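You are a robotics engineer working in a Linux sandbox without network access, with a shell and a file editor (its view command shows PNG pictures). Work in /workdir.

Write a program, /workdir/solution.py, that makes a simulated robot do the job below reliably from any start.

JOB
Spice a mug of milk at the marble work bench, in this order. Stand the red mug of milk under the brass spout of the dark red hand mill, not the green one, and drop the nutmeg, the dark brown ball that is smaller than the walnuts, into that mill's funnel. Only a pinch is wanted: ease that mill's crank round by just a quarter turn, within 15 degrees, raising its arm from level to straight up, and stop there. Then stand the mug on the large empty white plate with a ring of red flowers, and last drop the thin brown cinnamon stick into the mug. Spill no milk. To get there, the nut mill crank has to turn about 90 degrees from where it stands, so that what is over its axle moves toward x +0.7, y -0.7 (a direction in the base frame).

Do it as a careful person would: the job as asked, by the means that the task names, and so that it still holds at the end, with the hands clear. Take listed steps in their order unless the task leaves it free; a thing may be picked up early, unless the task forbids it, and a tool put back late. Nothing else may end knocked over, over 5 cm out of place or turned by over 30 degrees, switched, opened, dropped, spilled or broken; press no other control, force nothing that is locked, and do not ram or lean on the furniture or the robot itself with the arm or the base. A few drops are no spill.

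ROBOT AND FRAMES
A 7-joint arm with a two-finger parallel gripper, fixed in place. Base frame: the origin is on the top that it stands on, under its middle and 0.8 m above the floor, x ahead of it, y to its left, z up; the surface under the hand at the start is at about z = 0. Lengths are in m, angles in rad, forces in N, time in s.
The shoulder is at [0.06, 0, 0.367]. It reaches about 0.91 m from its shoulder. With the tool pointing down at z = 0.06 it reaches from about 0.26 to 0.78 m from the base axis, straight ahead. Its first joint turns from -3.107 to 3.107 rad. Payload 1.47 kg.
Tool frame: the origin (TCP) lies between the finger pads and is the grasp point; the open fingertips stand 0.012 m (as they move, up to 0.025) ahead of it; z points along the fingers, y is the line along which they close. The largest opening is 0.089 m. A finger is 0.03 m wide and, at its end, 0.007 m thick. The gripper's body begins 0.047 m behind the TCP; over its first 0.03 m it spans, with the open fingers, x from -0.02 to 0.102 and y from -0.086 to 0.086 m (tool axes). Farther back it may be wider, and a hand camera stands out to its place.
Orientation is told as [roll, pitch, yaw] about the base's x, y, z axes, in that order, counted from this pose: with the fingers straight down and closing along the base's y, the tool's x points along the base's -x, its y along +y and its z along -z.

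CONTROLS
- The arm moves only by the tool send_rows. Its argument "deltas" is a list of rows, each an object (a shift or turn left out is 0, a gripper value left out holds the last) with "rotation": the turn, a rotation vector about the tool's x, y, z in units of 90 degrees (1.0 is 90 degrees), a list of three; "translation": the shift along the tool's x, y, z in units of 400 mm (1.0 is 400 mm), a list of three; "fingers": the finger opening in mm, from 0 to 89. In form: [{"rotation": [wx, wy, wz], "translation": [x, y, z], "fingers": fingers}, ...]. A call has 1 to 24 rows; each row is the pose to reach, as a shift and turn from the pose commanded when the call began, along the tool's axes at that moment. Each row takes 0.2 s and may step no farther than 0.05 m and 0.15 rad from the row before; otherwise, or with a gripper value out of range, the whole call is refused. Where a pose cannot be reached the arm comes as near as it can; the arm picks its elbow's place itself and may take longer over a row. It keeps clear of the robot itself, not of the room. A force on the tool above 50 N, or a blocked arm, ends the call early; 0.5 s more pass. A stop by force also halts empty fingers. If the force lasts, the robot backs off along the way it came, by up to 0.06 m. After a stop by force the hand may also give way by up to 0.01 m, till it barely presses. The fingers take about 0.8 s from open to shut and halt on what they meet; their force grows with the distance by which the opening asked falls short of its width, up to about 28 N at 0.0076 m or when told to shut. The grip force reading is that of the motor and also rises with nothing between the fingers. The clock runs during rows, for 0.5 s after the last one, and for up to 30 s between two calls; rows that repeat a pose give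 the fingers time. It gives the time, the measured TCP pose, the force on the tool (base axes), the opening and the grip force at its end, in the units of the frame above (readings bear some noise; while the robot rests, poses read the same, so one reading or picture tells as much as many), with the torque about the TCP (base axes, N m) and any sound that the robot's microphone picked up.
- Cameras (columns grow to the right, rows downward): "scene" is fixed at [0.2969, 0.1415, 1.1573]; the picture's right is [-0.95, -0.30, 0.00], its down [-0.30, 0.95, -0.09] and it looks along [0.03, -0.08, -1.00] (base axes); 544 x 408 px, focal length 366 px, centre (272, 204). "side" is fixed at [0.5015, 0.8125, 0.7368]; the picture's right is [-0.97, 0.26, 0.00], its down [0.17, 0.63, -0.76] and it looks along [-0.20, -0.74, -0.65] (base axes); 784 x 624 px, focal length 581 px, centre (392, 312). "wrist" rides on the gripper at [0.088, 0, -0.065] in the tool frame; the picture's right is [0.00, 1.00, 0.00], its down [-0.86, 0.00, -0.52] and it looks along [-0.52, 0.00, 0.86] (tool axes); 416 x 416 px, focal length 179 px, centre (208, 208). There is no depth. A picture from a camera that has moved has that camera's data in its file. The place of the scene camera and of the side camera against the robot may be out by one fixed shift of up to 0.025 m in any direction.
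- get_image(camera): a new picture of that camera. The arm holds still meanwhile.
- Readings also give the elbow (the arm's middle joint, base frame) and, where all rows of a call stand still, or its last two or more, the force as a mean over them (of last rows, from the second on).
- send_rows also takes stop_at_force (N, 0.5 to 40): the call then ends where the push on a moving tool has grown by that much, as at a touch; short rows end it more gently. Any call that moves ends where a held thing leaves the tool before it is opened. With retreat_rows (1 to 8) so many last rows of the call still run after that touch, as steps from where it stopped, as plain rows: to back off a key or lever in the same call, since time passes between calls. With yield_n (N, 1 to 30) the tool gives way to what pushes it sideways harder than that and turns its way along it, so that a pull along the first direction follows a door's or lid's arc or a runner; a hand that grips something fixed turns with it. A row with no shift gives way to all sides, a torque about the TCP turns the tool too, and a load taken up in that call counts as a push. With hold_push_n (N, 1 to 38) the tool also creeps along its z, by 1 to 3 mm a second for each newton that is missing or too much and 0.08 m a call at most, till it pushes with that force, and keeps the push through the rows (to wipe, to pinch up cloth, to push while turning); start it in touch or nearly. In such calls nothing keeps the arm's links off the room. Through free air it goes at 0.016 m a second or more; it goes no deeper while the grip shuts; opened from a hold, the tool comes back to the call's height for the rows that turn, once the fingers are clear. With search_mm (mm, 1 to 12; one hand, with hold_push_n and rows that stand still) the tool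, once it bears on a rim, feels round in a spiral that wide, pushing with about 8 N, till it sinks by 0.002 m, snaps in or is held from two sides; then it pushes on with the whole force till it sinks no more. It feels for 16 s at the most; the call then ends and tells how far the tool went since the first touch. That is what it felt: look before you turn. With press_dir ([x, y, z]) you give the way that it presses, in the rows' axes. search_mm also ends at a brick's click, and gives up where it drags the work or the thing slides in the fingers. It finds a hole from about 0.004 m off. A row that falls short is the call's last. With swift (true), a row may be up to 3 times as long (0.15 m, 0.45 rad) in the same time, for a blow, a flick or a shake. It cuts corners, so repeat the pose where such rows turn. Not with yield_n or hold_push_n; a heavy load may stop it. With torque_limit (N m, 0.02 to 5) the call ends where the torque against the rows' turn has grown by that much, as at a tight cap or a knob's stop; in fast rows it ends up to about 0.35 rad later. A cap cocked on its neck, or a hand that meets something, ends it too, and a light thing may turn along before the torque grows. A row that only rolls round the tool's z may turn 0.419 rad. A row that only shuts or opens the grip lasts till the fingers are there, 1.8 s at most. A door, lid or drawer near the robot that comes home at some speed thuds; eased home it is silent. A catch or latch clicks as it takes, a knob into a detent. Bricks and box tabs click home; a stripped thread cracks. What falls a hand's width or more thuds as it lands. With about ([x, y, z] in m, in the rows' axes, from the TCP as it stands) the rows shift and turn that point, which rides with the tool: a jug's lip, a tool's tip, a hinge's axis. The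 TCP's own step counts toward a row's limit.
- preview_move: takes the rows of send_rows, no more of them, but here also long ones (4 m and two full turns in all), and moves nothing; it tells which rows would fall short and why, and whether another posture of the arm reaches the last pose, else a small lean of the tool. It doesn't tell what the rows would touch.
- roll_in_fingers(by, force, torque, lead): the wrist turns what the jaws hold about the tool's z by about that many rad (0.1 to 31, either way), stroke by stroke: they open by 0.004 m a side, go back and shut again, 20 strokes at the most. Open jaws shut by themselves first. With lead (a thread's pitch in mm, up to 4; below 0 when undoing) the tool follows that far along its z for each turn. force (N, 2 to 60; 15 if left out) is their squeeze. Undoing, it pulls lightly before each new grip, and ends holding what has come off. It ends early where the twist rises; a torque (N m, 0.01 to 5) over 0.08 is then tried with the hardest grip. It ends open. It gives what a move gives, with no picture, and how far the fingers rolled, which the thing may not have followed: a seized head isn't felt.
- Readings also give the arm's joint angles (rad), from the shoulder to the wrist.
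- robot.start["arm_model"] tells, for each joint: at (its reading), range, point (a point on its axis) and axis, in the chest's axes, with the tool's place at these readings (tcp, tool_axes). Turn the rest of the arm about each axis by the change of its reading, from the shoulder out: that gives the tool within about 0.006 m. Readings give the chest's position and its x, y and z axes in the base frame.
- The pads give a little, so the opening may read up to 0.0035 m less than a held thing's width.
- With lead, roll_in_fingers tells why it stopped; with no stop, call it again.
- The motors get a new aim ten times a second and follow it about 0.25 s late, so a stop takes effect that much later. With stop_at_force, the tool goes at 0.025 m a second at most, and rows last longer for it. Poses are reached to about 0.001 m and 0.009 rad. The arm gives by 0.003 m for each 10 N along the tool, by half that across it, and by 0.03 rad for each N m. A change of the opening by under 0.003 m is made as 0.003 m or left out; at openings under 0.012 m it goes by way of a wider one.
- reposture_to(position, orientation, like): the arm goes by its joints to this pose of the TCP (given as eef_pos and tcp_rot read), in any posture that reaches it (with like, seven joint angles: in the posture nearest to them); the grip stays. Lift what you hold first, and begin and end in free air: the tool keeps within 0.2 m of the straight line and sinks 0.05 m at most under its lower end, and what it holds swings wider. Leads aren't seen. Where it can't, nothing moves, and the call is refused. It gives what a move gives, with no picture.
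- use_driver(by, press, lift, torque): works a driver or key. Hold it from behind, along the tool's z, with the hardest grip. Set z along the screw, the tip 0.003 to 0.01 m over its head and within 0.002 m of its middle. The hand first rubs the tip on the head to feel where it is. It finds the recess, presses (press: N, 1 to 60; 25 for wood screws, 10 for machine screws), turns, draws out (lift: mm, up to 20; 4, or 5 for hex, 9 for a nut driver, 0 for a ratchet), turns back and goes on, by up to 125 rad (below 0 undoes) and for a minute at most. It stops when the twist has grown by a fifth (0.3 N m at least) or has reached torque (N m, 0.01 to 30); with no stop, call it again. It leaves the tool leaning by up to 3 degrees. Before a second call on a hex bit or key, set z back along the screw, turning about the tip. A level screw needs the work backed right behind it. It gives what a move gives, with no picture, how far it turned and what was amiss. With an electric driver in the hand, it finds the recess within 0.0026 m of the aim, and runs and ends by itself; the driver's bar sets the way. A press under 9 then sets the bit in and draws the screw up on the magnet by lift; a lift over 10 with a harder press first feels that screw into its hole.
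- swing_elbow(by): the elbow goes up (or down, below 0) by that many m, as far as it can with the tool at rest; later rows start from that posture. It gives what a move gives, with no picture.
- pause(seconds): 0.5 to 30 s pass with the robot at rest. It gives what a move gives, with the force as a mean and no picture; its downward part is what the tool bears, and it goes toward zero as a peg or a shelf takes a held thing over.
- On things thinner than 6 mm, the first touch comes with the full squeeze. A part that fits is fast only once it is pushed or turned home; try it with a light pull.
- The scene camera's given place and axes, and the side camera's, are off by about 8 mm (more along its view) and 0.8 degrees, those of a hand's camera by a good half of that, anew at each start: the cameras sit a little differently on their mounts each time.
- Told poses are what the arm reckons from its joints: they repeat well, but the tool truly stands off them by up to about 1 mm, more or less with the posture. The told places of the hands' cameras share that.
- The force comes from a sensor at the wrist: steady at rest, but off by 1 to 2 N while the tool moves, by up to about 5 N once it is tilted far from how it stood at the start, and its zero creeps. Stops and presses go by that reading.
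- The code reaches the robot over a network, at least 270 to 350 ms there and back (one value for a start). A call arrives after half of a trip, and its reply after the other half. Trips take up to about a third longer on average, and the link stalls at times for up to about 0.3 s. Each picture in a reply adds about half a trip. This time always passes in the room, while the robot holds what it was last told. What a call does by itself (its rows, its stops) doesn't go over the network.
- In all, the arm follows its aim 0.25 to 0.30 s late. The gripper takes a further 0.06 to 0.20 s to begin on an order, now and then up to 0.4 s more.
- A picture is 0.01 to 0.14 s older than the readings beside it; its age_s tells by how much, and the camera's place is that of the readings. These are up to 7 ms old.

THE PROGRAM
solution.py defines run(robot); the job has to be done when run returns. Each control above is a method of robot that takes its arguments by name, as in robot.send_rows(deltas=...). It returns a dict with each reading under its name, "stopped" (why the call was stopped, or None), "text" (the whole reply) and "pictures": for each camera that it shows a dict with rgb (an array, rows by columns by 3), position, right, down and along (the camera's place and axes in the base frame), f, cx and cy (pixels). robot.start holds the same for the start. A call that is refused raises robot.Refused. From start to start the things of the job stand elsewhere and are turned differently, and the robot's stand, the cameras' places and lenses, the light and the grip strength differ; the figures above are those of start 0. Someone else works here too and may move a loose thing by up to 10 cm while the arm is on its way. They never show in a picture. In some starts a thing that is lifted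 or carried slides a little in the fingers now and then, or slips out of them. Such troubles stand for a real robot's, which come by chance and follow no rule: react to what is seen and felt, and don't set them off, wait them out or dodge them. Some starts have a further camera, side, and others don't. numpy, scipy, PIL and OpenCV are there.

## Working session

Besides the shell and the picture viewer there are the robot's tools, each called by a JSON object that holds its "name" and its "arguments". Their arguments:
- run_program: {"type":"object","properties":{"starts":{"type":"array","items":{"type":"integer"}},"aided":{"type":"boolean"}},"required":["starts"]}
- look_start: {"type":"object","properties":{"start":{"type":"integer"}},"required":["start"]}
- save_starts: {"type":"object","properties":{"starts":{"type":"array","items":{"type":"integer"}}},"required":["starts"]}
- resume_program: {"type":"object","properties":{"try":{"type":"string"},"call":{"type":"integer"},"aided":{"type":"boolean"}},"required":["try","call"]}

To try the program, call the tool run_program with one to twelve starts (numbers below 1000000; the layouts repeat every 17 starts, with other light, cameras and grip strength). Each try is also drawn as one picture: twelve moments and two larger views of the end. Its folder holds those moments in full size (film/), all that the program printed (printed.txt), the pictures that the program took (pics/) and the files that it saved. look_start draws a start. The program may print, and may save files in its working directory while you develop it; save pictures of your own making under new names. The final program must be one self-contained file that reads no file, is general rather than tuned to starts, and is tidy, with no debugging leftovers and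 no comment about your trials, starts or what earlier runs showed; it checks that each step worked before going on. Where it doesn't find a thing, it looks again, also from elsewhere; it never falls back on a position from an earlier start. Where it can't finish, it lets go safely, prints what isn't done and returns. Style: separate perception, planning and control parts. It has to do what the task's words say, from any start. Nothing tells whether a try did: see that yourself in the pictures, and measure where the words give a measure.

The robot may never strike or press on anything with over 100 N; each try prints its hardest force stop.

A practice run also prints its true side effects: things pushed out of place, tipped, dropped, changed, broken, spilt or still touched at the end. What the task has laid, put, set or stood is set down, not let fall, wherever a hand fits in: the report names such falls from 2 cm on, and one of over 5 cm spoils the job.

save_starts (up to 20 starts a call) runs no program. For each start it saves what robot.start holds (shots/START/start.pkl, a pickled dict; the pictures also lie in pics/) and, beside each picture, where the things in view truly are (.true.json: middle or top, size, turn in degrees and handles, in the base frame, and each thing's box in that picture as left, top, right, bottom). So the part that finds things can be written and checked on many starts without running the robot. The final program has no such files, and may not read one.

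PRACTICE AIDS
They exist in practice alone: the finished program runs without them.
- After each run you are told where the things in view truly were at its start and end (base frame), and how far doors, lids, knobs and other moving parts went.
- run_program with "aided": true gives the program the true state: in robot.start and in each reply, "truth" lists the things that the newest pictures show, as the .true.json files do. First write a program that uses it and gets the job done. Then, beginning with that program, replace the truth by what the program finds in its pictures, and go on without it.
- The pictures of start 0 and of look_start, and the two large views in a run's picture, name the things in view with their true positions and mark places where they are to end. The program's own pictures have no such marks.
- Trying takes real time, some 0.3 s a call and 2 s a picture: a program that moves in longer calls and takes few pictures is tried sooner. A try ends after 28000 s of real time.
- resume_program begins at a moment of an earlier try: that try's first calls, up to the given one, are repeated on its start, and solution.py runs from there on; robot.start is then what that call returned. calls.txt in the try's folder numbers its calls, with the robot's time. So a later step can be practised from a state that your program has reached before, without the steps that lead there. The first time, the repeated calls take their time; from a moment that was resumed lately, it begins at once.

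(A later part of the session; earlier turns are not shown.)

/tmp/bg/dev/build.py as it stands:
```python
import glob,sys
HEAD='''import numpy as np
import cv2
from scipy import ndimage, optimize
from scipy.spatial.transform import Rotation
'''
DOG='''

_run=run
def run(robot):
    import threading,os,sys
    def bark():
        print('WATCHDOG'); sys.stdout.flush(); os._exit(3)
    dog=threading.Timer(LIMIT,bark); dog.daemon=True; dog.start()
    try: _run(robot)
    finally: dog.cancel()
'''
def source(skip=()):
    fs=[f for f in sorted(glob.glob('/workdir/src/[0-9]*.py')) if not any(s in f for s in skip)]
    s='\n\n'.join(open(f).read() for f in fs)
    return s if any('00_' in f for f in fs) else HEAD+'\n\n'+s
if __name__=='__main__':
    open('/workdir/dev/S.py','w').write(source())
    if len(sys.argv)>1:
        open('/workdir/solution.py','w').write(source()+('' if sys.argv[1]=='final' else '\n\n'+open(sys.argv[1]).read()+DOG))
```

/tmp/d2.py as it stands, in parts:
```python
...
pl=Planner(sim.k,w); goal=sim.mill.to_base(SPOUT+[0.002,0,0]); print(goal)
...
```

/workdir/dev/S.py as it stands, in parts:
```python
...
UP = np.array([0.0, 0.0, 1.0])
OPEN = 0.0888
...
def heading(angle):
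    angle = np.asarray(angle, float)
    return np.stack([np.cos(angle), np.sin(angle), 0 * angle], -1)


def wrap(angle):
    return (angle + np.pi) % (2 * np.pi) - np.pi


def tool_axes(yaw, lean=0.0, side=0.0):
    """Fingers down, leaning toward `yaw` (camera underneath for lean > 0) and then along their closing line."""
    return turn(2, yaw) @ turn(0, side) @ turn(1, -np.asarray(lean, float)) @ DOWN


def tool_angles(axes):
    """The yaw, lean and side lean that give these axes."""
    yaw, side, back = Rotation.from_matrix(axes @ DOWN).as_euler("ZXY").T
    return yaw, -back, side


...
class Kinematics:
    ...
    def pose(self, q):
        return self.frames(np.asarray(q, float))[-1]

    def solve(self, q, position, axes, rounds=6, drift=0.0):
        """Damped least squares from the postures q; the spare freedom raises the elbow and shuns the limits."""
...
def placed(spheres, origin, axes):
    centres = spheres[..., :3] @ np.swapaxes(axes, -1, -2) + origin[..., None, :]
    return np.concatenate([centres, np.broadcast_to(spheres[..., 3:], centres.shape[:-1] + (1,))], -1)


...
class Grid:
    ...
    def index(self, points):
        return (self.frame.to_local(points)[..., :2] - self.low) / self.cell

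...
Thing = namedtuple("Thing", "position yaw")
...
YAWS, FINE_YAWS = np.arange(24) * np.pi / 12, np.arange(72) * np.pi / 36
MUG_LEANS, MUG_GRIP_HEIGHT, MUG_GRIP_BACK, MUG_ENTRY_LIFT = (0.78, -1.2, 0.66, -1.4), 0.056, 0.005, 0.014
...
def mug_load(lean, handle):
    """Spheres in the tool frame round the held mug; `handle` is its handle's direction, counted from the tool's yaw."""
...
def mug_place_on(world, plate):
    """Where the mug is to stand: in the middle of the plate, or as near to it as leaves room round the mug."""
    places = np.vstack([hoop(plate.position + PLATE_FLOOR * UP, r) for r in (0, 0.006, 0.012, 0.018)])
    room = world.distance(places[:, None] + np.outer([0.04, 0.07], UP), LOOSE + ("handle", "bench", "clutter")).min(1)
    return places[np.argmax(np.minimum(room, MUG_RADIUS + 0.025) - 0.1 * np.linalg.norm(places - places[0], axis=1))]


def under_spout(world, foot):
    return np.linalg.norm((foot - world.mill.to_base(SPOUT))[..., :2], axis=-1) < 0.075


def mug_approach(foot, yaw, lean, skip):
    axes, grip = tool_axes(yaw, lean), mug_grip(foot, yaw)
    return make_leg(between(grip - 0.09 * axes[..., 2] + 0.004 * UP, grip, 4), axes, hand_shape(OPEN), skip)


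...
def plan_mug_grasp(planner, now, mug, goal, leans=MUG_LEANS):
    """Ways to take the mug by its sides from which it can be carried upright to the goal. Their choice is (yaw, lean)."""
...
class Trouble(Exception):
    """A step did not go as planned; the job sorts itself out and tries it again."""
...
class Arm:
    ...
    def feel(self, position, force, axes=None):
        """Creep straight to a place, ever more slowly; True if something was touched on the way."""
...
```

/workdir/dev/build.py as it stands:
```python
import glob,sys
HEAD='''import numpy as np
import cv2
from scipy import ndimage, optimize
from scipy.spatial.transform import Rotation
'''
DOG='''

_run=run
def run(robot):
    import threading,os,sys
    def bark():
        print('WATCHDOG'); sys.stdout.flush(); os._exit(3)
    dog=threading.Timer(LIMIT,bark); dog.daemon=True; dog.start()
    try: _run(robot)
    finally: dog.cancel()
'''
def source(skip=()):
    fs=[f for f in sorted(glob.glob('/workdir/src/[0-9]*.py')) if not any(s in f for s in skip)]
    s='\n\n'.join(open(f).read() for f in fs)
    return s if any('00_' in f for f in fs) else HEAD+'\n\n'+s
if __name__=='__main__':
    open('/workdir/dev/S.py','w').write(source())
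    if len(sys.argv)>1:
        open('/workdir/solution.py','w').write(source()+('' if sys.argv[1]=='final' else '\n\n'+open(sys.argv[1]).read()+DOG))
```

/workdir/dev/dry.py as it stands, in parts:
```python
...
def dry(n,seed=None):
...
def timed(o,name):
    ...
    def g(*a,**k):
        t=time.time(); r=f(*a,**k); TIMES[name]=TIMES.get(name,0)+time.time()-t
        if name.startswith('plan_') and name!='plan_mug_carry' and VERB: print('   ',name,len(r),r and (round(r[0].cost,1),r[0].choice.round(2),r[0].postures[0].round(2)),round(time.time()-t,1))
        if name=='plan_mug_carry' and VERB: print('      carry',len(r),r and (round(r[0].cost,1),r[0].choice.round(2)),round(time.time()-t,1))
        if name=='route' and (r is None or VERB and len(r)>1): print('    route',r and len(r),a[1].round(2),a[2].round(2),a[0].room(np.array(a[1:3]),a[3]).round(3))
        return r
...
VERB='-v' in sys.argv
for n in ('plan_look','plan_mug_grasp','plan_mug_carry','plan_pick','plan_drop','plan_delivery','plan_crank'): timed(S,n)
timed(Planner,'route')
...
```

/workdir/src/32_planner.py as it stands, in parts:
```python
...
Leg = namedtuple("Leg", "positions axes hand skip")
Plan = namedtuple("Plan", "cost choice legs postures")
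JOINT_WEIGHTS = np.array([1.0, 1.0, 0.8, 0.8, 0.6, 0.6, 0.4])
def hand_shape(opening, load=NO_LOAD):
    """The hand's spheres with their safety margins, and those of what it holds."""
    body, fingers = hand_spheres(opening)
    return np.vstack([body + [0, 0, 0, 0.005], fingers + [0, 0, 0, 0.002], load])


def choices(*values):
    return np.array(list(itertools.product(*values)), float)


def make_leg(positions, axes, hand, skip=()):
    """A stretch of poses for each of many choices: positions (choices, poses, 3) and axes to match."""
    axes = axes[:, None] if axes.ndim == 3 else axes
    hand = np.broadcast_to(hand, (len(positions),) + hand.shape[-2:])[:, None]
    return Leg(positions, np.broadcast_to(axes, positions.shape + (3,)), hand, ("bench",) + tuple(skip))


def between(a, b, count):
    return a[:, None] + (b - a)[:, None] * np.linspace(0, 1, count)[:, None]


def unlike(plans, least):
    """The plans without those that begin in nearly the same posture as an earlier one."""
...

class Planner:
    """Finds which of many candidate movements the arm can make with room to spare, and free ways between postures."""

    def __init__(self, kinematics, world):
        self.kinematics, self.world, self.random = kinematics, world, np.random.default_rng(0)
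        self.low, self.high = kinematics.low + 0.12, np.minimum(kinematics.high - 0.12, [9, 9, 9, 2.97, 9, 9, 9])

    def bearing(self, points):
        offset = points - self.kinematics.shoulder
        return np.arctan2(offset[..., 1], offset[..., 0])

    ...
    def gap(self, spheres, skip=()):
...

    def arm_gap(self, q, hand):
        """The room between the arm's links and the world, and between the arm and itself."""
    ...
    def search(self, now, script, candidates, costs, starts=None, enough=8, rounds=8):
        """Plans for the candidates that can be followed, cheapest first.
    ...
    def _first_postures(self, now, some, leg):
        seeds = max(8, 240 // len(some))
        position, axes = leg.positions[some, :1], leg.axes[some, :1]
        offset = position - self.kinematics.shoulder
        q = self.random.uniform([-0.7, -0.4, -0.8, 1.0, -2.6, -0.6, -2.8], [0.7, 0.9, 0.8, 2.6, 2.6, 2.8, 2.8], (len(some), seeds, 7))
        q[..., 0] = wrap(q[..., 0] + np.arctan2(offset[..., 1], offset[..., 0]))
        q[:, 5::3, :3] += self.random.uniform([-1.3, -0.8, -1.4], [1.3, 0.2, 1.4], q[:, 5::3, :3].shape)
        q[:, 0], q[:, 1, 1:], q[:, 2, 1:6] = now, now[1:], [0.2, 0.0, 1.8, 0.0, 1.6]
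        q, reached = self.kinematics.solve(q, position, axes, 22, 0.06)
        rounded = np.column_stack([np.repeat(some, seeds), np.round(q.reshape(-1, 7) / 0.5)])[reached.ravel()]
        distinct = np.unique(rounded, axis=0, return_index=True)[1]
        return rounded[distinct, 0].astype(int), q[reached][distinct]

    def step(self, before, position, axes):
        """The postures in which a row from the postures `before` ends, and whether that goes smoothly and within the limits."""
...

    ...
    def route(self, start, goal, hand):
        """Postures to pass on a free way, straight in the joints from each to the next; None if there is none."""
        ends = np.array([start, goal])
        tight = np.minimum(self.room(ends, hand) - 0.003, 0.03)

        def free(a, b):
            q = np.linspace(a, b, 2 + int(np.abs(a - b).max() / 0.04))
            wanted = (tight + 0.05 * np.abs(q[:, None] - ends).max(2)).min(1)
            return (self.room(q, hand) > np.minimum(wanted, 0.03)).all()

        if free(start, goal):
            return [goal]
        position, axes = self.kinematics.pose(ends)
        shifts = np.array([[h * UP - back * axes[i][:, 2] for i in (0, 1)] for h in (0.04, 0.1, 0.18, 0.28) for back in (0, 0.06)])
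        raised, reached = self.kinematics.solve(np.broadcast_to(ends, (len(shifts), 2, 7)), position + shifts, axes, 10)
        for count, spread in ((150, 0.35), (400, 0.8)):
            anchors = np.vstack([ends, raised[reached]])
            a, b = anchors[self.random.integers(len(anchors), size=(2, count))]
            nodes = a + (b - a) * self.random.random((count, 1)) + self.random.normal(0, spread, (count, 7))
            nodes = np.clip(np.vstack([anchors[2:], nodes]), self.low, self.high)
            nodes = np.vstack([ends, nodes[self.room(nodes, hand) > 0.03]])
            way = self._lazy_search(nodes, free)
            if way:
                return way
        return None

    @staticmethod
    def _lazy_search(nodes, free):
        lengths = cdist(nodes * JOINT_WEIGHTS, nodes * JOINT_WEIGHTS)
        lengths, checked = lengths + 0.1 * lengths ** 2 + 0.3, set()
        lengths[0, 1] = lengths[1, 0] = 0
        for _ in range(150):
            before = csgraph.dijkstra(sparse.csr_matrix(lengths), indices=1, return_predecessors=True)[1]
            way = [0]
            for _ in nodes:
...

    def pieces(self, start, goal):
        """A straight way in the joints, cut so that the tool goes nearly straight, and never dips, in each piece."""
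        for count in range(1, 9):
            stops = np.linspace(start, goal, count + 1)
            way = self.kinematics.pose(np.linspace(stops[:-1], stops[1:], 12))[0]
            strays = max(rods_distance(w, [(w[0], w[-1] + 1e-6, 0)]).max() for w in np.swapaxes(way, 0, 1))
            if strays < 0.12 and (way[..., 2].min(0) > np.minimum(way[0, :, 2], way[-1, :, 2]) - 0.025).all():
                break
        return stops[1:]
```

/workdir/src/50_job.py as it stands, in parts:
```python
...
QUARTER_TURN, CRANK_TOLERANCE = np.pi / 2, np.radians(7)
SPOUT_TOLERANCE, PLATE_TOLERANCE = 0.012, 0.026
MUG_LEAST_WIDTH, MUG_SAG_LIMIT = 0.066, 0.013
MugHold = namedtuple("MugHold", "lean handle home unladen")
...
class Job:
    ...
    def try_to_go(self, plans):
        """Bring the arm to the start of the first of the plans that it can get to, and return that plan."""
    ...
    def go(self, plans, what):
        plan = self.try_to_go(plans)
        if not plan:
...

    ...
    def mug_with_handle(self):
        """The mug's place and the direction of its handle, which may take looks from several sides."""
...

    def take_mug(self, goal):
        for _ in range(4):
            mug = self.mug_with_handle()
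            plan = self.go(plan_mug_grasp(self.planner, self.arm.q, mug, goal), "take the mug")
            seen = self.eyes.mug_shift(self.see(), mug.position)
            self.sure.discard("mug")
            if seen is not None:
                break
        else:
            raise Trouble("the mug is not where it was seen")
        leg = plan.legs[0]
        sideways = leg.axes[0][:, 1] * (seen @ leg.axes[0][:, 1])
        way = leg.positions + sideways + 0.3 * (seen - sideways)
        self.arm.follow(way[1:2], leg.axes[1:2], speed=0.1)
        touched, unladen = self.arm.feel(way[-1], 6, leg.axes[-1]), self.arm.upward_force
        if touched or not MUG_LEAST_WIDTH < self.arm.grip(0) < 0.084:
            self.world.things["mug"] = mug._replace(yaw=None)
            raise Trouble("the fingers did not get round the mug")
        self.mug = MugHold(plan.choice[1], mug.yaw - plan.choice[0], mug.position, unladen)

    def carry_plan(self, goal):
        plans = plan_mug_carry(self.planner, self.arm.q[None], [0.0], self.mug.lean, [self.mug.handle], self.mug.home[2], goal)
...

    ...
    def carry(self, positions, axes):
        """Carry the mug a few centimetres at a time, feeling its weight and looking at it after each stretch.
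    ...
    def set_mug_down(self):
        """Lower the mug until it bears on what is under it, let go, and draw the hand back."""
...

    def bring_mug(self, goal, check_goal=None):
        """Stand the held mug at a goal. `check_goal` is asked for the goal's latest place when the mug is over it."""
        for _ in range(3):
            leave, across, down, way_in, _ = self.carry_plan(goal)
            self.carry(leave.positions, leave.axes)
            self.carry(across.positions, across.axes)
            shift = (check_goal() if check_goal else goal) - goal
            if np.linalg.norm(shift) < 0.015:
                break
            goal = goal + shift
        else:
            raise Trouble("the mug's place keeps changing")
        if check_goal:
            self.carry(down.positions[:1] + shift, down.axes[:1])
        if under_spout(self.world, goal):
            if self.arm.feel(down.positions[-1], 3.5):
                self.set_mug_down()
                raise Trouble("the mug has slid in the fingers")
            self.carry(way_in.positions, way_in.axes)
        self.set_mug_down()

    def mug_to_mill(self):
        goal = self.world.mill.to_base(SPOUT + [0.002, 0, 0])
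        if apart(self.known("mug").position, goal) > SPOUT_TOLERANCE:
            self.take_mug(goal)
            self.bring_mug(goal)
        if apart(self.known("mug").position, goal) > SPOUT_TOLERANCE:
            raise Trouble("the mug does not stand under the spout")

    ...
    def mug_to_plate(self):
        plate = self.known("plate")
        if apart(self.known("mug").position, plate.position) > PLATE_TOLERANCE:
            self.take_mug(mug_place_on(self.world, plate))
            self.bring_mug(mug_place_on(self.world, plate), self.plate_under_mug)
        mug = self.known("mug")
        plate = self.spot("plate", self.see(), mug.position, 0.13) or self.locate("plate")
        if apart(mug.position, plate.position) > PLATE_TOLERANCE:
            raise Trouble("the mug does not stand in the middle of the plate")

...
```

```bash
cd /workdir; export OMP_NUM_THREADS=1 OPENBLAS_NUM_THREADS=1; cat > src/36_winding.py <<'E'
# ---------------------------------------------------------------- planning: a winding way for the mug where there is little room

TIGHT_LEANS, TIGHT_SHIFT, TREE_STEP = (0.64, 0.72, 0.58), 0.008, 0.02
# The poses of the upright mug's grip are kept as (bearing, yaw counted from the bearing, distance from the shoulder, height).
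POLAR_LOW, POLAR_HIGH, POLAR_SCALE = np.array([[-np.pi, -np.pi, 0.25, 0.09], [np.pi, np.pi, 0.55, 0.22], [0.35, 0.13, 1, 1]])


def to_polar(planner, postures):
    positions, axes = planner.kinematics.pose(postures)
    bearings, offsets = planner.bearing(positions), positions - planner.kinematics.shoulder
    return np.column_stack([bearings, tool_angles(axes)[0] - bearings, np.hypot(offsets[:, 0], offsets[:, 1]), positions[:, 2]])


def from_polar(planner, poses, lean):
    places = planner.kinematics.shoulder * [1, 1, 0] + poses[:, 2:3] * heading(poses[:, 0]) + poses[:, 3:] * UP
    return places, tool_axes(poses[:, 0] + poses[:, 1], lean)


def polar_offset(a, b):
    return np.concatenate([wrap(b[..., :2] - a[..., :2]), b[..., 2:] - a[..., 2:]], -1) * POLAR_SCALE


def grow_trees(planner, postures, hands, lean, ends):
    """Grow a random tree of poses from each posture to its own end pose. Yields (index, poses, last posture)."""
    poses, roots, parents, random = to_polar(planner, postures), np.arange(len(ends)), np.full(len(ends), -1), planner.random
    for _ in range(250):
        chosen, kind = random.integers(len(ends), size=200), random.random((200, 1))
        own = [np.flatnonzero(roots == root) for root in chosen]
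        nearby = poses[[random.choice(nodes) for nodes in own]] + random.normal(0, 0.03, (200, 4)) / POLAR_SCALE
        nearby[:, 3] = np.clip(nearby[:, 3], poses[chosen, 3], POLAR_HIGH[3])
        aims = np.where(kind < 0.15, ends[chosen], np.where(kind < 0.4, random.uniform(POLAR_LOW, POLAR_HIGH, (200, 4)), nearby))
        tips = np.array([nodes[np.argmin(np.linalg.norm(polar_offset(poses[nodes], aim), axis=1) * random.uniform(1, 1.5, len(nodes)))]
                         for nodes, aim in zip(own, aims)])
        for _ in range(10):
            offset, hand = polar_offset(poses[tips], aims), hands[roots[tips]]
            new = poses[tips] + offset / POLAR_SCALE / np.maximum(1, np.linalg.norm(offset, axis=1, keepdims=True) / TREE_STEP)
            place, axes = from_polar(planner, new, lean)
            q, fine = planner.step(postures[tips], place, axes)
            gone, left = [np.linalg.norm(polar_offset(new, p[roots[tips]]), axis=1) for p in (poses, ends)]
            room = np.minimum(planner.arm_gap(q, hand), planner.gap(placed(hand, place, axes), ("bench", "mug", "handle")))
            fine &= (room > np.minimum(0.002 + 0.025 * np.minimum(gone, left), 0.012)) & (np.abs(offset).max(1) > 1e-6)
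            added = len(poses) + np.arange(fine.sum())
            poses, postures = np.vstack([poses, new[fine]]), np.vstack([postures, q[fine]])
            roots, parents = np.append(roots, roots[tips[fine]]), np.append(parents, tips[fine])
            for tip in added[left[fine] < 1e-6]:
                way = [tip]
                while parents[way[-1]] >= 0:
                    way.append(parents[way[-1]])
                yield roots[tip], poses[way[::-1]], postures[tip]
            tips, aims = added, aims[fine]
            if not len(tips):
                break


def lifting_legs(planner, foot, yaw, lean):
    """In to the mug with the open hand, and up with the mug. Run backward, they stand it down."""
    skip = ("mug", "handle", "plate")
    approach = mug_approach(foot, yaw, lean, skip)
    grip, rise = approach.positions[:, -1], MUG_ENTRY_LIFT if under_spout(planner.world, foot) else 0.036
    return [approach, make_leg(between(grip, grip + rise * UP, 3), tool_axes(yaw, lean), hand_shape(0.076), skip)]


def plan_liftings(planner, foot, yaws, lean):
    """Ways to lift the mug from a place, in all sorts of postures, the roomiest first."""
    approach = mug_approach(foot, yaws, lean, ("mug", "handle", "plate"))
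    free = np.flatnonzero(planner.gap(placed(approach.hand, approach.positions, approach.axes), approach.skip).min(1) > 0)
    if not len(free):
        return []
    tries = planner.random.choice(free, 1500)
    seeds = planner.random.uniform([-2.8, -1.2, -2.6, 1.5, -2.8, -1.3, -2.8], [2.8, 1.3, 2.6, 2.9, 2.8, 2.2, 2.8], (len(tries), 7))
    q, reached = planner.kinematics.solve(seeds, approach.positions[tries, 0], approach.axes[tries, 0], 25)
    return unlike(planner.search(None, lambda c: lifting_legs(planner, foot, c[:, 0], lean), choices(yaws[tries[reached]], [lean]),
                                 np.zeros(reached.sum()), q[reached], enough=np.inf, rounds=30), 0.4)


def plan_winding(planner, mug, goal):
    """Ways to take the mug and lead it to the goal, grown from the cramped end. Legs: in to the mug, and its way."""
    inward, plans = under_spout(planner.world, goal), []
    goal = goal + inward * TIGHT_SHIFT * heading(planner.world.mill.yaw)
    for lean in TIGHT_LEANS:
        takes = plan_liftings(planner, mug.position, FINE_YAWS[np.abs(np.cos(FINE_YAWS - mug.yaw)) > 0.6], lean)
        puts = takes and plan_liftings(planner, goal, FINE_YAWS, lean)
        if not puts:
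            continue
        pairs = [(takes[i], puts[j]) for i, j in planner.random.integers([min(len(takes), 24), min(len(puts), 24)], size=(30, 2))]
        hands = np.array([hand_shape(0.076, mug_load(lean, mug.yaw - take.choice[0])) for take, _ in pairs])
        take_q, put_q = np.array([[plan.postures[-1] for plan in pair] for pair in pairs]).swapaxes(0, 1)
        roots, ends = (put_q, take_q) if inward else (take_q, put_q)
        for i, poses, q in itertools.islice(grow_trees(planner, roots, hands, lean, to_polar(planner, ends)), 12):
            take, put = pairs[i]
            far = lifting_legs(planner, mug.position if inward else goal, (take if inward else put).choice[:1], lean)
            back = [leg._replace(positions=leg.positions[:, ::-1]) for leg in far[::-1]]
            for drawn_back in planner.search(None, lambda _: back, np.zeros((1, 1)), np.zeros(1), q[None]):
                way = Leg(*from_polar(planner, poses[::-1] if inward else poses, lean), hands[i], ())
                plans.append(Plan(0.1 * len(poses) + 20 * poses[:, 3].mean() + drawn_back.cost + (put if inward else take).cost,
                                  take.choice, [take.legs[0], way], drawn_back.postures[::-1] if inward else take.postures))
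        if plans:
            break
    return sorted(plans, key=lambda plan: plan.cost)
E
python3 - <<'E'
def sub(f,a,b):
    s=open(f).read(); assert s.count(a)==1,(f,a,s.count(a)); open(f,'w').write(s.replace(a,b))
sub('src/32_planner.py','''        q[:, 5::3, :3] += self.random.uniform([-1.3, -0.8, -1.4], [1.3, 0.2, 1.4], q[:, 5::3, :3].shape)
''','')
f='src/50_job.py'
sub(f,'SPOUT_TOLERANCE, PLATE_TOLERANCE = 0.012, 0.026','SPOUT_TOLERANCE, PLATE_TOLERANCE = 0.015, 0.026')
sub(f,'''    def take_mug(self, goal):
        for _ in range(4):
            mug = self.mug_with_handle()
            plan = self.go(plan_mug_grasp(self.planner, self.arm.q, mug, goal), "take the mug")
''','''    def take_mug(self, goal):
        """Take the mug so that it can go to a goal. Returns the winding way there if there is no plain one."""
        for _ in range(4):
            mug = self.mug_with_handle()
            plan = (self.try_to_go(plan_mug_grasp(self.planner, self.arm.q, mug, goal))
                    or self.go(plan_winding(self.planner, mug, goal), "take the mug"))
''')
sub(f,'''        self.mug = MugHold(plan.choice[1], mug.yaw - plan.choice[0], mug.position, unladen)
''','''        self.mug = MugHold(plan.choice[1], mug.yaw - plan.choice[0], mug.position, unladen)
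        return plan.legs[1:]
''')
sub(f,'''    def bring_mug(self, goal, check_goal=None):
        """Stand the held mug at a goal. `check_goal` is asked for the goal's latest place when the mug is over it."""
        for _ in range(3):
            leave, across, down, way_in, _ = self.carry_plan(goal)
            self.carry(leave.positions, leave.axes)
            self.carry(across.positions, across.axes)
            shift = (check_goal() if check_goal else goal) - goal
            if np.linalg.norm(shift) < 0.015:
                break
            goal = goal + shift
        else:
            raise Trouble("the mug's place keeps changing")
        if check_goal:
            self.carry(down.positions[:1] + shift, down.axes[:1])
        if under_spout(self.world, goal):
            if self.arm.feel(down.positions[-1], 3.5):
                self.set_mug_down()
                raise Trouble("the mug has slid in the fingers")
            self.carry(way_in.positions, way_in.axes)
        self.set_mug_down()
''','''    def bring_mug(self, goal, winding=(), check_goal=None):
        """Stand the held mug at a goal. `check_goal` is asked for the goal's latest place when the mug is over it."""
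        for _ in range(3):
            legs, winding = winding or self.carry_plan(goal), ()
            for leg in legs[:2]:
                self.carry(leg.positions, leg.axes)
            shift = (check_goal() if check_goal else goal) - goal
            if np.linalg.norm(shift) < 0.015:
                break
            goal = goal + shift
        else:
            raise Trouble("the mug's place keeps changing")
        if check_goal:
            self.carry(leg.positions[-1:] + shift, leg.axes[-1:])
        if under_spout(self.world, goal) and legs[2:]:
            down, way_in, _ = legs[2:]
            if self.arm.feel(down.positions[-1], 3.5):
                self.set_mug_down()
                raise Trouble("the mug has slid in the fingers")
            self.carry(way_in.positions, way_in.axes)
        self.set_mug_down()
''')
sub(f,'''            self.take_mug(goal)
            self.bring_mug(goal)
''','''            self.bring_mug(goal, self.take_mug(goal))
''')
sub(f,'''            self.take_mug(mug_place_on(self.world, plate))
            self.bring_mug(mug_place_on(self.world, plate), self.plate_under_mug)
''','''            goal = mug_place_on(self.world, plate)
            self.bring_mug(goal, self.take_mug(goal), self.plate_under_mug)
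''')
sub('dev/dry.py',"'plan_mug_grasp',","'plan_mug_grasp','plan_winding',")
sub('dev/dry.py',"        if name=='plan_mug_carry' and VERB","""        if name=='plan_winding' and r: P=r[0].legs[1].positions; print('      way',len(P),'zmax %.2f'%P[:,2].max(),'len %.2f'%np.linalg.norm(np.diff(P,axis=0),axis=1).sum(),'t %.0f'%(time.time()-t),[round(p.cost,1) for p in r])
        if name=='plan_mug_carry' and VERB""")
E
python3 dev/build.py; time timeout 500 python3 dev/dry.py -v 2 2>&1 | grep -v plan_look | cut -c1-200
```

```text
    route 4 [-1.38 -0.88  0.52  2.08  0.4   1.85  2.22] [ 2.59 -0.29 -0.58  2.18  0.21  1.46 -2.19] [-0.007  0.031]
    route 2 [ 2.59 -0.29 -0.58  2.18  0.21  1.46 -2.19] [ 1.91 -1.01 -0.62  2.51 -0.39  1.76 -2.62] [0.031 0.053]
    route 2 [ 1.91 -1.01 -0.62  2.51 -0.39  1.76 -2.62] [ 0.94 -1.24 -0.74  2.47 -0.58  1.97 -2.61] [0.053 0.021]
    route 2 [ 0.94 -1.24 -0.74  2.47 -0.58  1.97 -2.61] [ 0.35 -0.79 -1.09  2.11 -0.46  1.87 -2.59] [0.021 0.053]
    route 2 [ 0.07 -0.62 -1.77  1.57 -0.42  1.86 -2.7 ] [-2.23 -0.42  0.01  2.31 -0.26  1.61  2.53] [0.052 0.053]
      carry 0 [] 0.2
      carry 0 [] 0.2
      carry 0 [] 4.6
      carry 0 [] 0.2
    plan_mug_grasp 0 [] 5.4
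    plan_winding 3 (np.float64(17.2), array([0.26, 0.64]), array([-1.97,  0.95, -1.21,  2.11,  0.63,  1.43, -0.76])) 17.8
      way 110 zmax 0.18 len 1.52 t 18 [np.float64(17.2), np.float64(19.1), np.float64(19.1)]
    route 2 [-2.59 -0.52 -0.44  2.34 -0.46  1.67  2.6 ] [-1.97  0.95 -1.21  2.11  0.63  1.43 -0.76] [0.021 0.052]
    route 3 [ 1.76  0.44 -0.82  2.93  2.16 -0.31  2.98] [ 0.78 -0.36 -1.43  2.65  2.71 -0.52 -0.8 ] [0.017 0.04 ]
    plan_delivery 39 (np.float64(7.4), array([0.  , 0.  , 0.  , 0.  , 0.  , 0.52, 0.5 ]), array([-0.76,  0.51, -1.48,  2.68,  0.94,  0.64,  0.94])) 0.6
    plan_pick 8 (np.float64(2.7), array([3.14, 0.  , 0.  , 0.  ]), array([-0.76,  0.51, -1.48,  2.68,  0.94,  0.64,  0.94])) 0.7
    route 2 [ 0.78 -0.36 -1.43  2.65  2.71 -0.52 -0.8 ] [-0.76  0.51 -1.48  2.68  0.94  0.64  0.94] [0.04  0.049]
    plan_delivery 31 (np.float64(5.5), array([0.  , 0.  , 0.05, 0.  , 0.  , 0.52, 0.5 ]), array([-0.76,  0.44, -1.48,  2.69,  0.86,  0.59,  1.  ])) 0.5
    route 2 [ 1.4   1.02 -2.34  2.49  1.15  1.63  1.33] [ 0.66 -0.46 -1.16  2.78  2.48 -0.53 -0.17] [0.032 0.052]
    plan_crank 26 (np.float64(4.2), array([-1.  ,  0.  ,  0.7 , -0.55]), array([ 0.24, -1.28, -1.25,  2.63,  2.31, -0.63,  1.15])) 0.3
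      carry 0 [] 6.9
      carry 0 [] 7.1
    plan_mug_grasp 0 [] 14.1
    plan_winding 3 (np.float64(17.5), array([5.06, 0.64]), array([ 1.59,  0.52, -0.88,  2.72,  2.6 , -0.38,  2.48])) 18.7
      way 113 zmax 0.21 len 1.90 t 19 [np.float64(17.5), np.float64(17.5), np.float64(17.5)]
    route None [ 0.81 -0.78 -1.13  2.15  2.49 -0.89  1.49] [ 1.59  0.52 -0.88  2.72  2.6  -0.38  2.48] [0.022 0.012]
    route 3 [ 0.81 -0.78 -1.13  2.15  2.49 -0.89  1.49] [ 1.59  0.52 -0.88  2.72  2.6  -0.38  2.48] [0.022 0.012]
    plan_delivery 10 (np.float64(7.8), array([0.  , 0.  , 0.  , 0.  , 0.  , 1.05, 1.05]), array([-2.23,  0.36,  0.13,  2.22, -0.09,  0.56, -1.45])) 0.8
    plan_pick 3 (np.float64(1.9), array([0., 0., 0., 0.]), array([-2.23,  0.36,  0.13,  2.22, -0.09,  0.56, -1.45])) 0.9
    plan_delivery 10 (np.float64(6.8), array([0.  , 0.  , 0.05, 0.  , 0.  , 0.79, 1.05]), array([-2.23,  0.36,  0.13,  2.22, -0.09,  0.56, -1.45])) 0.4
    route None [-2.59  0.57 -0.88  2.27 -0.56  1.08 -0.73] [ 0.51  0.42  1.58  2.44 -0.05  0.81 -1.78] [0.052 0.038]
    route None [-2.59  0.57 -0.88  2.27 -0.56  1.08 -0.73] [ 1.27  0.35  0.99  2.12 -0.14  1.19 -2.62] [0.052 0.015]
    route None [-2.59  0.57 -0.88  2.27 -0.56  1.08 -0.73] [ 1.57  0.62  0.97  1.87  2.44 -0.93 -2.11] [0.052 0.023]
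    route None [-2.59  0.57 -0.88  2.27 -0.56  1.08 -0.73] [-2.63 -0.42 -1.56  2.44 -0.05  0.81 -1.78] [0.052 0.038]
    route None [-2.59  0.57 -0.88  2.27 -0.56  1.08 -0.73] [-2.43 -0.36 -1.73  2.34 -0.01  0.93 -2.04] [0.052 0.041]
The job is done.
real	1m10.315s
user	1m9.408s
sys	0m0.503s
```

```bash
cd /workdir; export OMP_NUM_THREADS=1 OPENBLAS_NUM_THREADS=1; python3 - <<'E'
def sub(f,a,b):
    s=open(f).read(); assert s.count(a)==1,(f,a,s.count(a)); open(f,'w').write(s.replace(a,b))
sub('src/32_planner.py','''        for count, spread in ((150, 0.35), (400, 0.8)):
            anchors = np.vstack([ends, raised[reached]])
''','''        drawn_in = [[turned, -0.5, 0, 2.0, q[4], 1.6 * np.sign(q[5]), q[6]] for turned in np.linspace(*ends[:, 0], 5) for q in ends]
        for count, spread, more in ((150, 0.35, 0), (400, 0.8, 0), (300, 0.35, 10), (800, 0.7, 10)):
            anchors = np.vstack([ends, raised[reached], *drawn_in[:more]])
''')
E
python3 dev/build.py; time timeout 560 python3 dev/dry.py -v 2:1 2:2 2:3 12 2>&1 | grep -v "plan_look\|route [0-9]\|plan_deliv\|carry" | cut -c1-200
```

```text
    plan_mug_grasp 0 [] 4.2
    plan_winding 3 (np.float64(13.8), array([5.06, 0.64]), array([-2.09,  0.87, -1.39,  2.43,  1.2 ,  1.59,  0.04])) 18.4
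      way 73 zmax 0.18 len 1.14 t 18 [np.float64(13.8), np.float64(15.4), np.float64(17.1)]
    plan_pick 7 (np.float64(3.8), array([0., 0., 0., 0.]), array([-0.56,  1.05, -1.56,  2.69,  1.34,  1.11,  2.52])) 0.6
    plan_crank 24 (np.float64(6.0), array([ 1.  ,  0.  ,  0.3 , -0.55]), array([-0.29, -0.51, -1.47,  2.93,  1.08,  0.87, -1.1 ])) 0.3
    plan_mug_grasp 0 [] 17.7
    plan_winding 1 (np.float64(24.8), array([1.4 , 0.64]), array([ 2.68, -0.16,  2.7 ,  2.56,  0.63,  1.02,  0.34])) 24.8
      way 92 zmax 0.19 len 1.61 t 25 [np.float64(24.8)]
    route None [-0.58 -0.57 -0.21  2.64  0.41  0.71  0.53] [ 2.68 -0.16  2.7   2.56  0.63  1.02  0.34] [0.045 0.03 ]
Trouble: no free way to take the mug.
    route None [-0.58 -0.57 -0.21  2.64  0.41  0.71  0.53] [ 0.73  0.4   1.36  2.46 -0.51  0.64 -0.92] [0.045 0.049]
    route None [-0.58 -0.57 -0.21  2.64  0.41  0.71  0.53] [ 1.34  0.21  0.54  2.31  0.32  0.86 -2.28] [0.045 0.048]
    route None [-0.58 -0.57 -0.21  2.64  0.41  0.71  0.53] [1.23 0.17 0.58 2.43 0.1  0.62 1.21] [0.045 0.052]
    route None [-0.58 -0.57 -0.21  2.64  0.41  0.71  0.53] [ 1.43  0.3   0.45  2.23 -0.02  0.75  0.84] [0.045 0.052]
    route None [-0.58 -0.57 -0.21  2.64  0.41  0.71  0.53] [ 1.51  0.35  0.42  2.15 -0.07  0.8   0.66] [0.045 0.052]
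    route None [-0.58 -0.57 -0.21  2.64  0.41  0.71  0.53] [ 1.31 -0.24  0.34  2.6   0.34  0.78  1.4 ] [0.045 0.049]
    route None [-0.58 -0.57 -0.21  2.64  0.41  0.71  0.53] [ 1.47 -0.08  0.19  2.45  0.23  0.81  1.23] [0.045 0.053]
    route None [ 0.28  0.44  1.54  2.63 -0.13  0.4  -1.23] [-0.02  0.28 -0.97  2.46 -2.54 -0.69 -2.53] [0.051 0.052]
    route None [ 0.28  0.44  1.54  2.63 -0.13  0.4  -1.23] [-0.31  0.11 -0.65  2.54 -2.72 -0.58 -2.1 ] [0.051 0.052]
    route None [ 0.28  0.44  1.54  2.63 -0.13  0.4  -1.23] [ 0.99 -0.45 -1.62  2.56  2.6  -0.6  -0.97] [0.051 0.052]
    route None [ 0.28  0.44  1.54  2.63 -0.13  0.4  -1.23] [-0.47  0.1  -0.48  2.54 -2.76 -0.57 -2.06] [0.051 0.052]
    route None [ 0.28  0.44  1.54  2.63 -0.13  0.4  -1.23] [-0.98 -0.22  0.27  2.83  0.34  0.62  0.83] [0.051 0.038]
    route None [ 0.28  0.44  1.54  2.63 -0.13  0.4  -1.23] [-1.   -0.31  0.09  2.66  0.2   0.89  0.79] [0.051 0.047]
    route None [ 0.28  0.44  1.54  2.63 -0.13  0.4  -1.23] [-1.13 -0.31  0.23  2.66  0.25  0.9   0.75] [0.051 0.047]
    route None [ 0.28  0.44  1.54  2.63 -0.13  0.4  -1.23] [-0.46 -0.34 -0.46  2.66 -0.03  0.88  0.97] [0.051 0.047]
    route None [ 0.28  0.44  1.54  2.63 -0.13  0.4  -1.23] [-1.39 -0.34  0.49  2.65  0.35  0.93  0.66] [0.051 0.047]
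    route None [ 0.28  0.44  1.54  2.63 -0.13  0.4  -1.23] [-1.36 -0.48  0.39  2.77  0.39  0.94  0.82] [0.051 0.053]
    route None [ 0.15 -0.84 -0.35  2.9  -0.19  1.09 -1.83] [ 0.9   0.37 -1.47  2.53 -2.56 -0.76 -0.27] [0.034 0.028]
    plan_mug_grasp 0 [] 17.9
    plan_winding 1 (np.float64(22.4), array([1.4 , 0.64]), array([ 0.3 ,  0.41, -1.19,  2.52,  0.88,  1.22,  0.14])) 26.3
      way 83 zmax 0.19 len 1.51 t 26 [np.float64(22.4)]
    route None [-2.69  1.04 -1.23  2.12  0.5   1.05 -1.36] [ 0.24  0.72  1.52  2.59 -0.69  0.54 -0.82] [0.05  0.051]
    route None [-2.69  1.04 -1.23  2.12  0.5   1.05 -1.36] [ 1.15  0.22  0.73  2.31  0.27  0.87 -2.24] [0.05  0.052]
    route None [-2.69  1.04 -1.23  2.12  0.5   1.05 -1.36] [ 1.53  0.29  0.41  2.14  0.13  1.05 -2.59] [0.05 0.05]
    route None [-2.69  1.04 -1.23  2.12  0.5   1.05 -1.36] [ 0.7   0.48  1.15  2.3  -0.44  0.77  1.37] [0.05  0.052]
    route None [-2.69  1.04 -1.23  2.12  0.5   1.05 -1.36] [ 0.79  0.25  1.02  2.42 -0.1   0.64  1.35] [0.05  0.052]
    route None [-2.69  1.04 -1.23  2.12  0.5   1.05 -1.36] [ 1.4  -0.24  0.25  2.6   0.3   0.79  1.43] [0.05  0.053]
    route None [-2.69  1.04 -1.23  2.12  0.5   1.05 -1.36] [ 1.52 -0.09  0.13  2.44  0.23  0.83  1.23] [0.05  0.053]
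    route None [-2.69  1.04 -1.23  2.12  0.5   1.05 -1.36] [0.97 0.05 0.71 2.29 0.14 0.88 1.07] [0.05  0.053]
    route None [-2.69  1.04 -1.23  2.12  0.5   1.05 -1.36] [ 1.81 -0.24 -0.16  2.6   0.17  0.77  1.53] [0.05  0.053]
    route None [-2.69  1.04 -1.23  2.12  0.5   1.05 -1.36] [ 1.87 -0.09 -0.22  2.45  0.18  0.82  1.27] [0.05  0.053]
    route None [-2.79  0.65 -1.3   2.    0.56  1.12 -1.2 ] [ 0.65  0.67  1.46  2.4  -0.87  0.81 -0.41] [0.042 0.052]
    route None [-2.79  0.65 -1.3   2.    0.56  1.12 -1.2 ] [ 1.42  0.31  0.53  2.14  0.09  1.05 -2.55] [0.042 0.052]
    route None [-2.79  0.65 -1.3   2.    0.56  1.12 -1.2 ] [ 1.31  0.12  0.56  2.41  0.46  0.78 -2.15] [0.042 0.035]
    route None [-2.79  0.65 -1.3   2.    0.56  1.12 -1.2 ] [ 1.54  0.17  0.34  2.31  0.38  0.89 -2.32] [0.042 0.038]
    route None [-2.79  0.65 -1.3   2.    0.56  1.12 -1.2 ] [ 1.61  0.38  0.12  2.1  -2.58 -0.69  1.27] [0.042 0.051]
    plan_pick 2 (np.float64(1.6), array([3.14, 0.  , 0.  , 0.  ]), array([-1.72,  0.36, -0.44,  2.27,  0.29,  0.56,  1.27])) 1.2
    route None [-2.53  0.92 -1.27  2.28  0.05  0.92  1.9 ] [ 1.01  0.54  1.12  2.03 -0.37  1.29 -2.63] [0.047 0.053]
    route None [-2.53  0.92 -1.27  2.28  0.05  0.92  1.9 ] [ 0.36  1.    1.58  2.36 -0.74  1.01 -1.21] [0.047 0.036]
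    route None [-2.53  0.92 -1.27  2.28  0.05  0.92  1.9 ] [ 1.37  0.18  0.54  2.21  0.24  1.05 -2.42] [0.047 0.04 ]
    route None [-2.53  0.92 -1.27  2.28  0.05  0.92  1.9 ] [ 1.34  0.57  0.91  1.91  2.48 -0.98 -1.08] [0.047 0.053]
    route None [-2.53  0.92 -1.27  2.28  0.05  0.92  1.9 ] [ 0.77  0.54  1.3   2.16  2.77 -0.6   2.51] [0.047 0.049]
The job is done.
    plan_mug_grasp 0 [] 2.1
    plan_winding 9 (np.float64(13.2), array([5.41, 0.64]), array([-2.32,  0.72, -1.16,  2.24,  0.89,  1.47, -0.09])) 17.8
      way 82 zmax 0.18 len 1.10 t 18 [np.float64(13.2), np.float64(14.8), np.float64(14.8), np.float64(14.8), np.float64(15.0), np.float64(16.6), np.float64(18.3), np.float64(18.3), np.float64(18.4)]
    plan_pick 7 (np.float64(4.5), array([0.  , 0.79, 0.15, 0.  ]), array([-0.88,  0.64, -1.47,  2.6 ,  0.89,  0.88, -0.64])) 0.7
    plan_crank 33 (np.float64(6.1), array([ 1.  ,  0.  ,  0.3 , -0.55]), array([-0.3 , -0.49, -1.46,  2.92,  1.1 ,  0.89, -1.11])) 0.3
    plan_mug_grasp 0 [] 17.2
    plan_winding 4 (np.float64(21.8), array([1.31, 0.64]), array([-0.44,  0.13, -0.49,  2.6 ,  0.67,  0.99,  0.36])) 23.3
      way 77 zmax 0.18 len 1.52 t 23 [np.float64(21.8), np.float64(21.8), np.float64(22.3), np.float64(22.5)]
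    plan_pick 4 (np.float64(1.8), array([3.14, 0.  , 0.  , 0.  ]), array([-2.02,  0.2 , -0.21,  2.48,  0.09,  0.47, -0.09])) 0.5
    route None [-2.16  1.4  -1.3   2.42  0.55  0.65  1.39] [-2.22 -0.49 -1.74  2.3  -0.54  0.83 -1.24] [0.052 0.024]
    route None [-2.16  1.4  -1.3   2.42  0.55  0.65  1.39] [-2.16 -0.47 -1.8   2.28 -0.52  0.8  -1.  ] [0.052 0.019]
    route None [-2.16  1.4  -1.3   2.42  0.55  0.65  1.39] [ 0.83  0.83  1.37  2.09 -0.51  1.11 -1.71] [0.052 0.053]
    route None [-2.16  1.4  -1.3   2.42  0.55  0.65  1.39] [ 1.    0.35  1.08  2.22  0.09  0.88 -1.93] [0.052 0.051]
    route None [-2.16  1.4  -1.3   2.42  0.55  0.65  1.39] [ 0.91  0.94  1.4   1.98 -0.62  1.29 -1.85] [0.052 0.053]
The job is done.
real	9m20.014s
user	9m14.815s
sys	0m1.070s
```

```bash
cd /workdir; export OMP_NUM_THREADS=1 OPENBLAS_NUM_THREADS=1; cat > /tmp/r1.py <<'E'
exec(open('/tmp/d2.py').read().split('for lean in')[0])
w.place('mug',Thing(goal,0.0)); w.crank=np.pi/2
PAIRS=[([-0.58,-0.57,-0.21,2.64,0.41,0.71,0.53],[1.23,0.17,0.58,2.43,0.1,0.62,1.21]),
([-0.58,-0.57,-0.21,2.64,0.41,0.71,0.53],[2.68,-0.16,2.7,2.56,0.63,1.02,0.34]),
([0.28,0.44,1.54,2.63,-0.13,0.4,-1.23],[-1.,-0.31,0.09,2.66,0.2,0.89,0.79]),
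([0.28,0.44,1.54,2.63,-0.13,0.4,-1.23],[-0.02,0.28,-0.97,2.46,-2.54,-0.69,-2.53]),
([-2.69,1.04,-1.23,2.12,0.5,1.05,-1.36],[1.53,0.29,0.41,2.14,0.13,1.05,-2.59]),
([-2.53,0.92,-1.27,2.28,0.05,0.92,1.9],[1.37,0.18,0.54,2.21,0.24,1.05,-2.42]),
([-2.16,1.4,-1.3,2.42,0.55,0.65,1.39],[-2.22,-0.49,-1.74,2.3,-0.54,0.83,-1.24]),
([0.81,-0.78,-1.13,2.15,2.49,-0.89,1.49],[1.59,0.52,-0.88,2.72,2.6,-0.38,2.48]),
([-2.59,0.57,-0.88,2.27,-0.56,1.08,-0.73],[1.57,0.62,0.97,1.87,2.44,-0.93,-2.11])]
hand=hand_shape(OPEN)
if __name__=='__main__':
    q=np.random.uniform(pl.low,pl.high,(2000,7)); t=time.time(); r=pl.room(q,hand); print((time.time()-t)/2000,(r>0.03).mean(),(r>0.015).mean())
    for a,b in PAIRS:
        t=time.time(); way=pl.route(np.array(a),np.array(b),hand)
        if way:
            W=np.array([a]+way); T=np.concatenate([np.linspace(x,y,30) for x,y in zip(W,W[1:])]); P=pl.kinematics.pose(T)[0]
            print(len(way),'len %.1f'%np.abs(np.diff(W,axis=0)).max(1).sum(),'minroom %.3f'%pl.room(T,hand).min(),'z',P[:,2].min().round(2),P[:,2].max().round(2),end=' ')
        print('t %.1f'%(time.time()-t),flush=True)
E
python3 - <<'E'
def sub(f,a,b):
    s=open(f).read(); assert s.count(a)==1,(f,a,s.count(a)); open(f,'w').write(s.replace(a,b))
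f='src/32_planner.py'
s=open(f).read()
a=s.index("        def free(a, b):"); b=s.index("    def pieces(")
new='''        def free(q, margin):
            wanted = (tight + 0.05 * np.abs(q[..., None, :] - ends).max(-1)).min(-1)
            return self.room(q, hand) > np.minimum(wanted, margin)

        def passable(a, b, margin=0.03):
            return free(np.linspace(a, b, 2 + int(np.abs(a - b).max() / 0.04)), margin).all()

        if passable(start, goal):
            return [goal]
        position, axes = self.kinematics.pose(ends)
        shifts = np.array([[h * UP - back * axes[i][:, 2] for i in (0, 1)] for h in (0.04, 0.1, 0.18, 0.28) for back in (0, 0.06)])
        raised, reached = self.kinematics.solve(np.broadcast_to(ends, (len(shifts), 2, 7)), position + shifts, axes, 10)
        anchors = np.vstack([ends, raised[reached]])
        for count, spread in ((150, 0.35), (400, 0.8)):
            nodes = np.vstack([anchors[2:], self._scattered(anchors, count, spread)])
            way = self._lazy_search(np.vstack([ends, nodes[self.room(nodes, hand) > 0.03]]), passable)
            if way:
                return way
        way = self._meeting_trees(ends, lambda q: free(q, 0.022))
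        stops = [0]
        while way and stops[-1] < len(way) - 1:
            here = stops[-1]
            stops.append(next((i for i in range(len(way) - 1, here + 1, -1) if passable(way[here], way[i], 0.02)), here + 1))
        return way and [way[i] for i in stops[1:]]

    def _scattered(self, anchors, count, spread):
        a, b = anchors[self.random.integers(len(anchors), size=(2, count))]
        return np.clip(a + (b - a) * self.random.random((count, 1)) + self.random.normal(0, spread, (count, 7)), self.low, self.high)

    def _meeting_trees(self, ends, free):
        """Grow a tree of postures from either end, each in turn toward the other's newest, until they meet."""
        nodes, parents, sides, newest = ends, np.array([-1, -1]), np.arange(2), ends[1:]
        for side in np.arange(120) % 2:
            own, met = np.flatnonzero(sides == side), len(nodes) - len(newest)
            aims = np.vstack([newest, self._scattered(nodes[own], 20, 0.5), self._scattered(ends, 20, 0.9)])
            tips = own[cdist(aims * JOINT_WEIGHTS, nodes[own] * JOINT_WEIGHTS).argmin(1)]
            offsets = aims - nodes[tips]
            spans = np.abs(offsets).max(1) + 1e-9
            shares = np.minimum(0.06 * np.arange(1, 25) / spans[:, None], 1)
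            steps = np.cumprod(free(nodes[tips, None] + shares[..., None] * offsets[:, None]), 1).sum(1)
            for i in np.flatnonzero((0.06 * steps >= spans)[:len(newest)]):
                halves = [ancestry(parents, tips[i]), ancestry(parents, met + i)][::1 - 2 * side]
                return list(nodes[halves[0] + halves[1][::-1]])
            grown = np.flatnonzero(steps > 1)
            newest = nodes[tips[grown]] + shares[grown, steps[grown] - 1, None] * offsets[grown]
            nodes, parents, sides = np.vstack([nodes, newest]), np.append(parents, tips[grown]), np.append(sides, 0 * grown + side)
            newest = newest[-25:]
        return None

'''
old=s[a:b]; lazy=old[old.index("    @staticmethod"):]
s=s[:a]+new+lazy+s[b:]
s=s.replace('''class Planner:''','''def ancestry(parents, node):
    """The nodes of a tree from its root to the given one."""
    way = [node]
    while parents[way[-1]] >= 0:
        way.append(parents[way[-1]])
    return way[::-1]


class Planner:''')
open(f,'w').write(s)
sub('src/36_winding.py','''                way = [tip]
                while parents[way[-1]] >= 0:
                    way.append(parents[way[-1]])
                yield roots[tip], poses[way[::-1]], postures[tip]
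''','''                yield roots[tip], poses[ancestry(parents, tip)], postures[tip]
''')
E
python3 dev/build.py; timeout 300 python3 /tmp/r1.py | tail -n +7
```

```text
0.0001272151470184326 0.311 0.379
3 len 3.8 minroom 0.044 z 0.15 0.67 t 1.1
4 len 6.2 minroom 0.023 z 0.13 1.17 t 2.3
4 len 5.7 minroom 0.023 z 0.18 1.26 t 3.3
3 len 4.6 minroom 0.022 z 0.15 0.45 t 3.3
3 len 4.8 minroom 0.042 z 0.14 0.9 t 3.0
3 len 6.1 minroom 0.029 z 0.17 0.43 t 3.2
3 len 4.8 minroom 0.023 z 0.1 1.18 t 1.3
3 len 3.2 minroom 0.011 z 0.13 0.35 t 1.8
3 len 5.6 minroom 0.024 z 0.18 1.16 t 2.8
```

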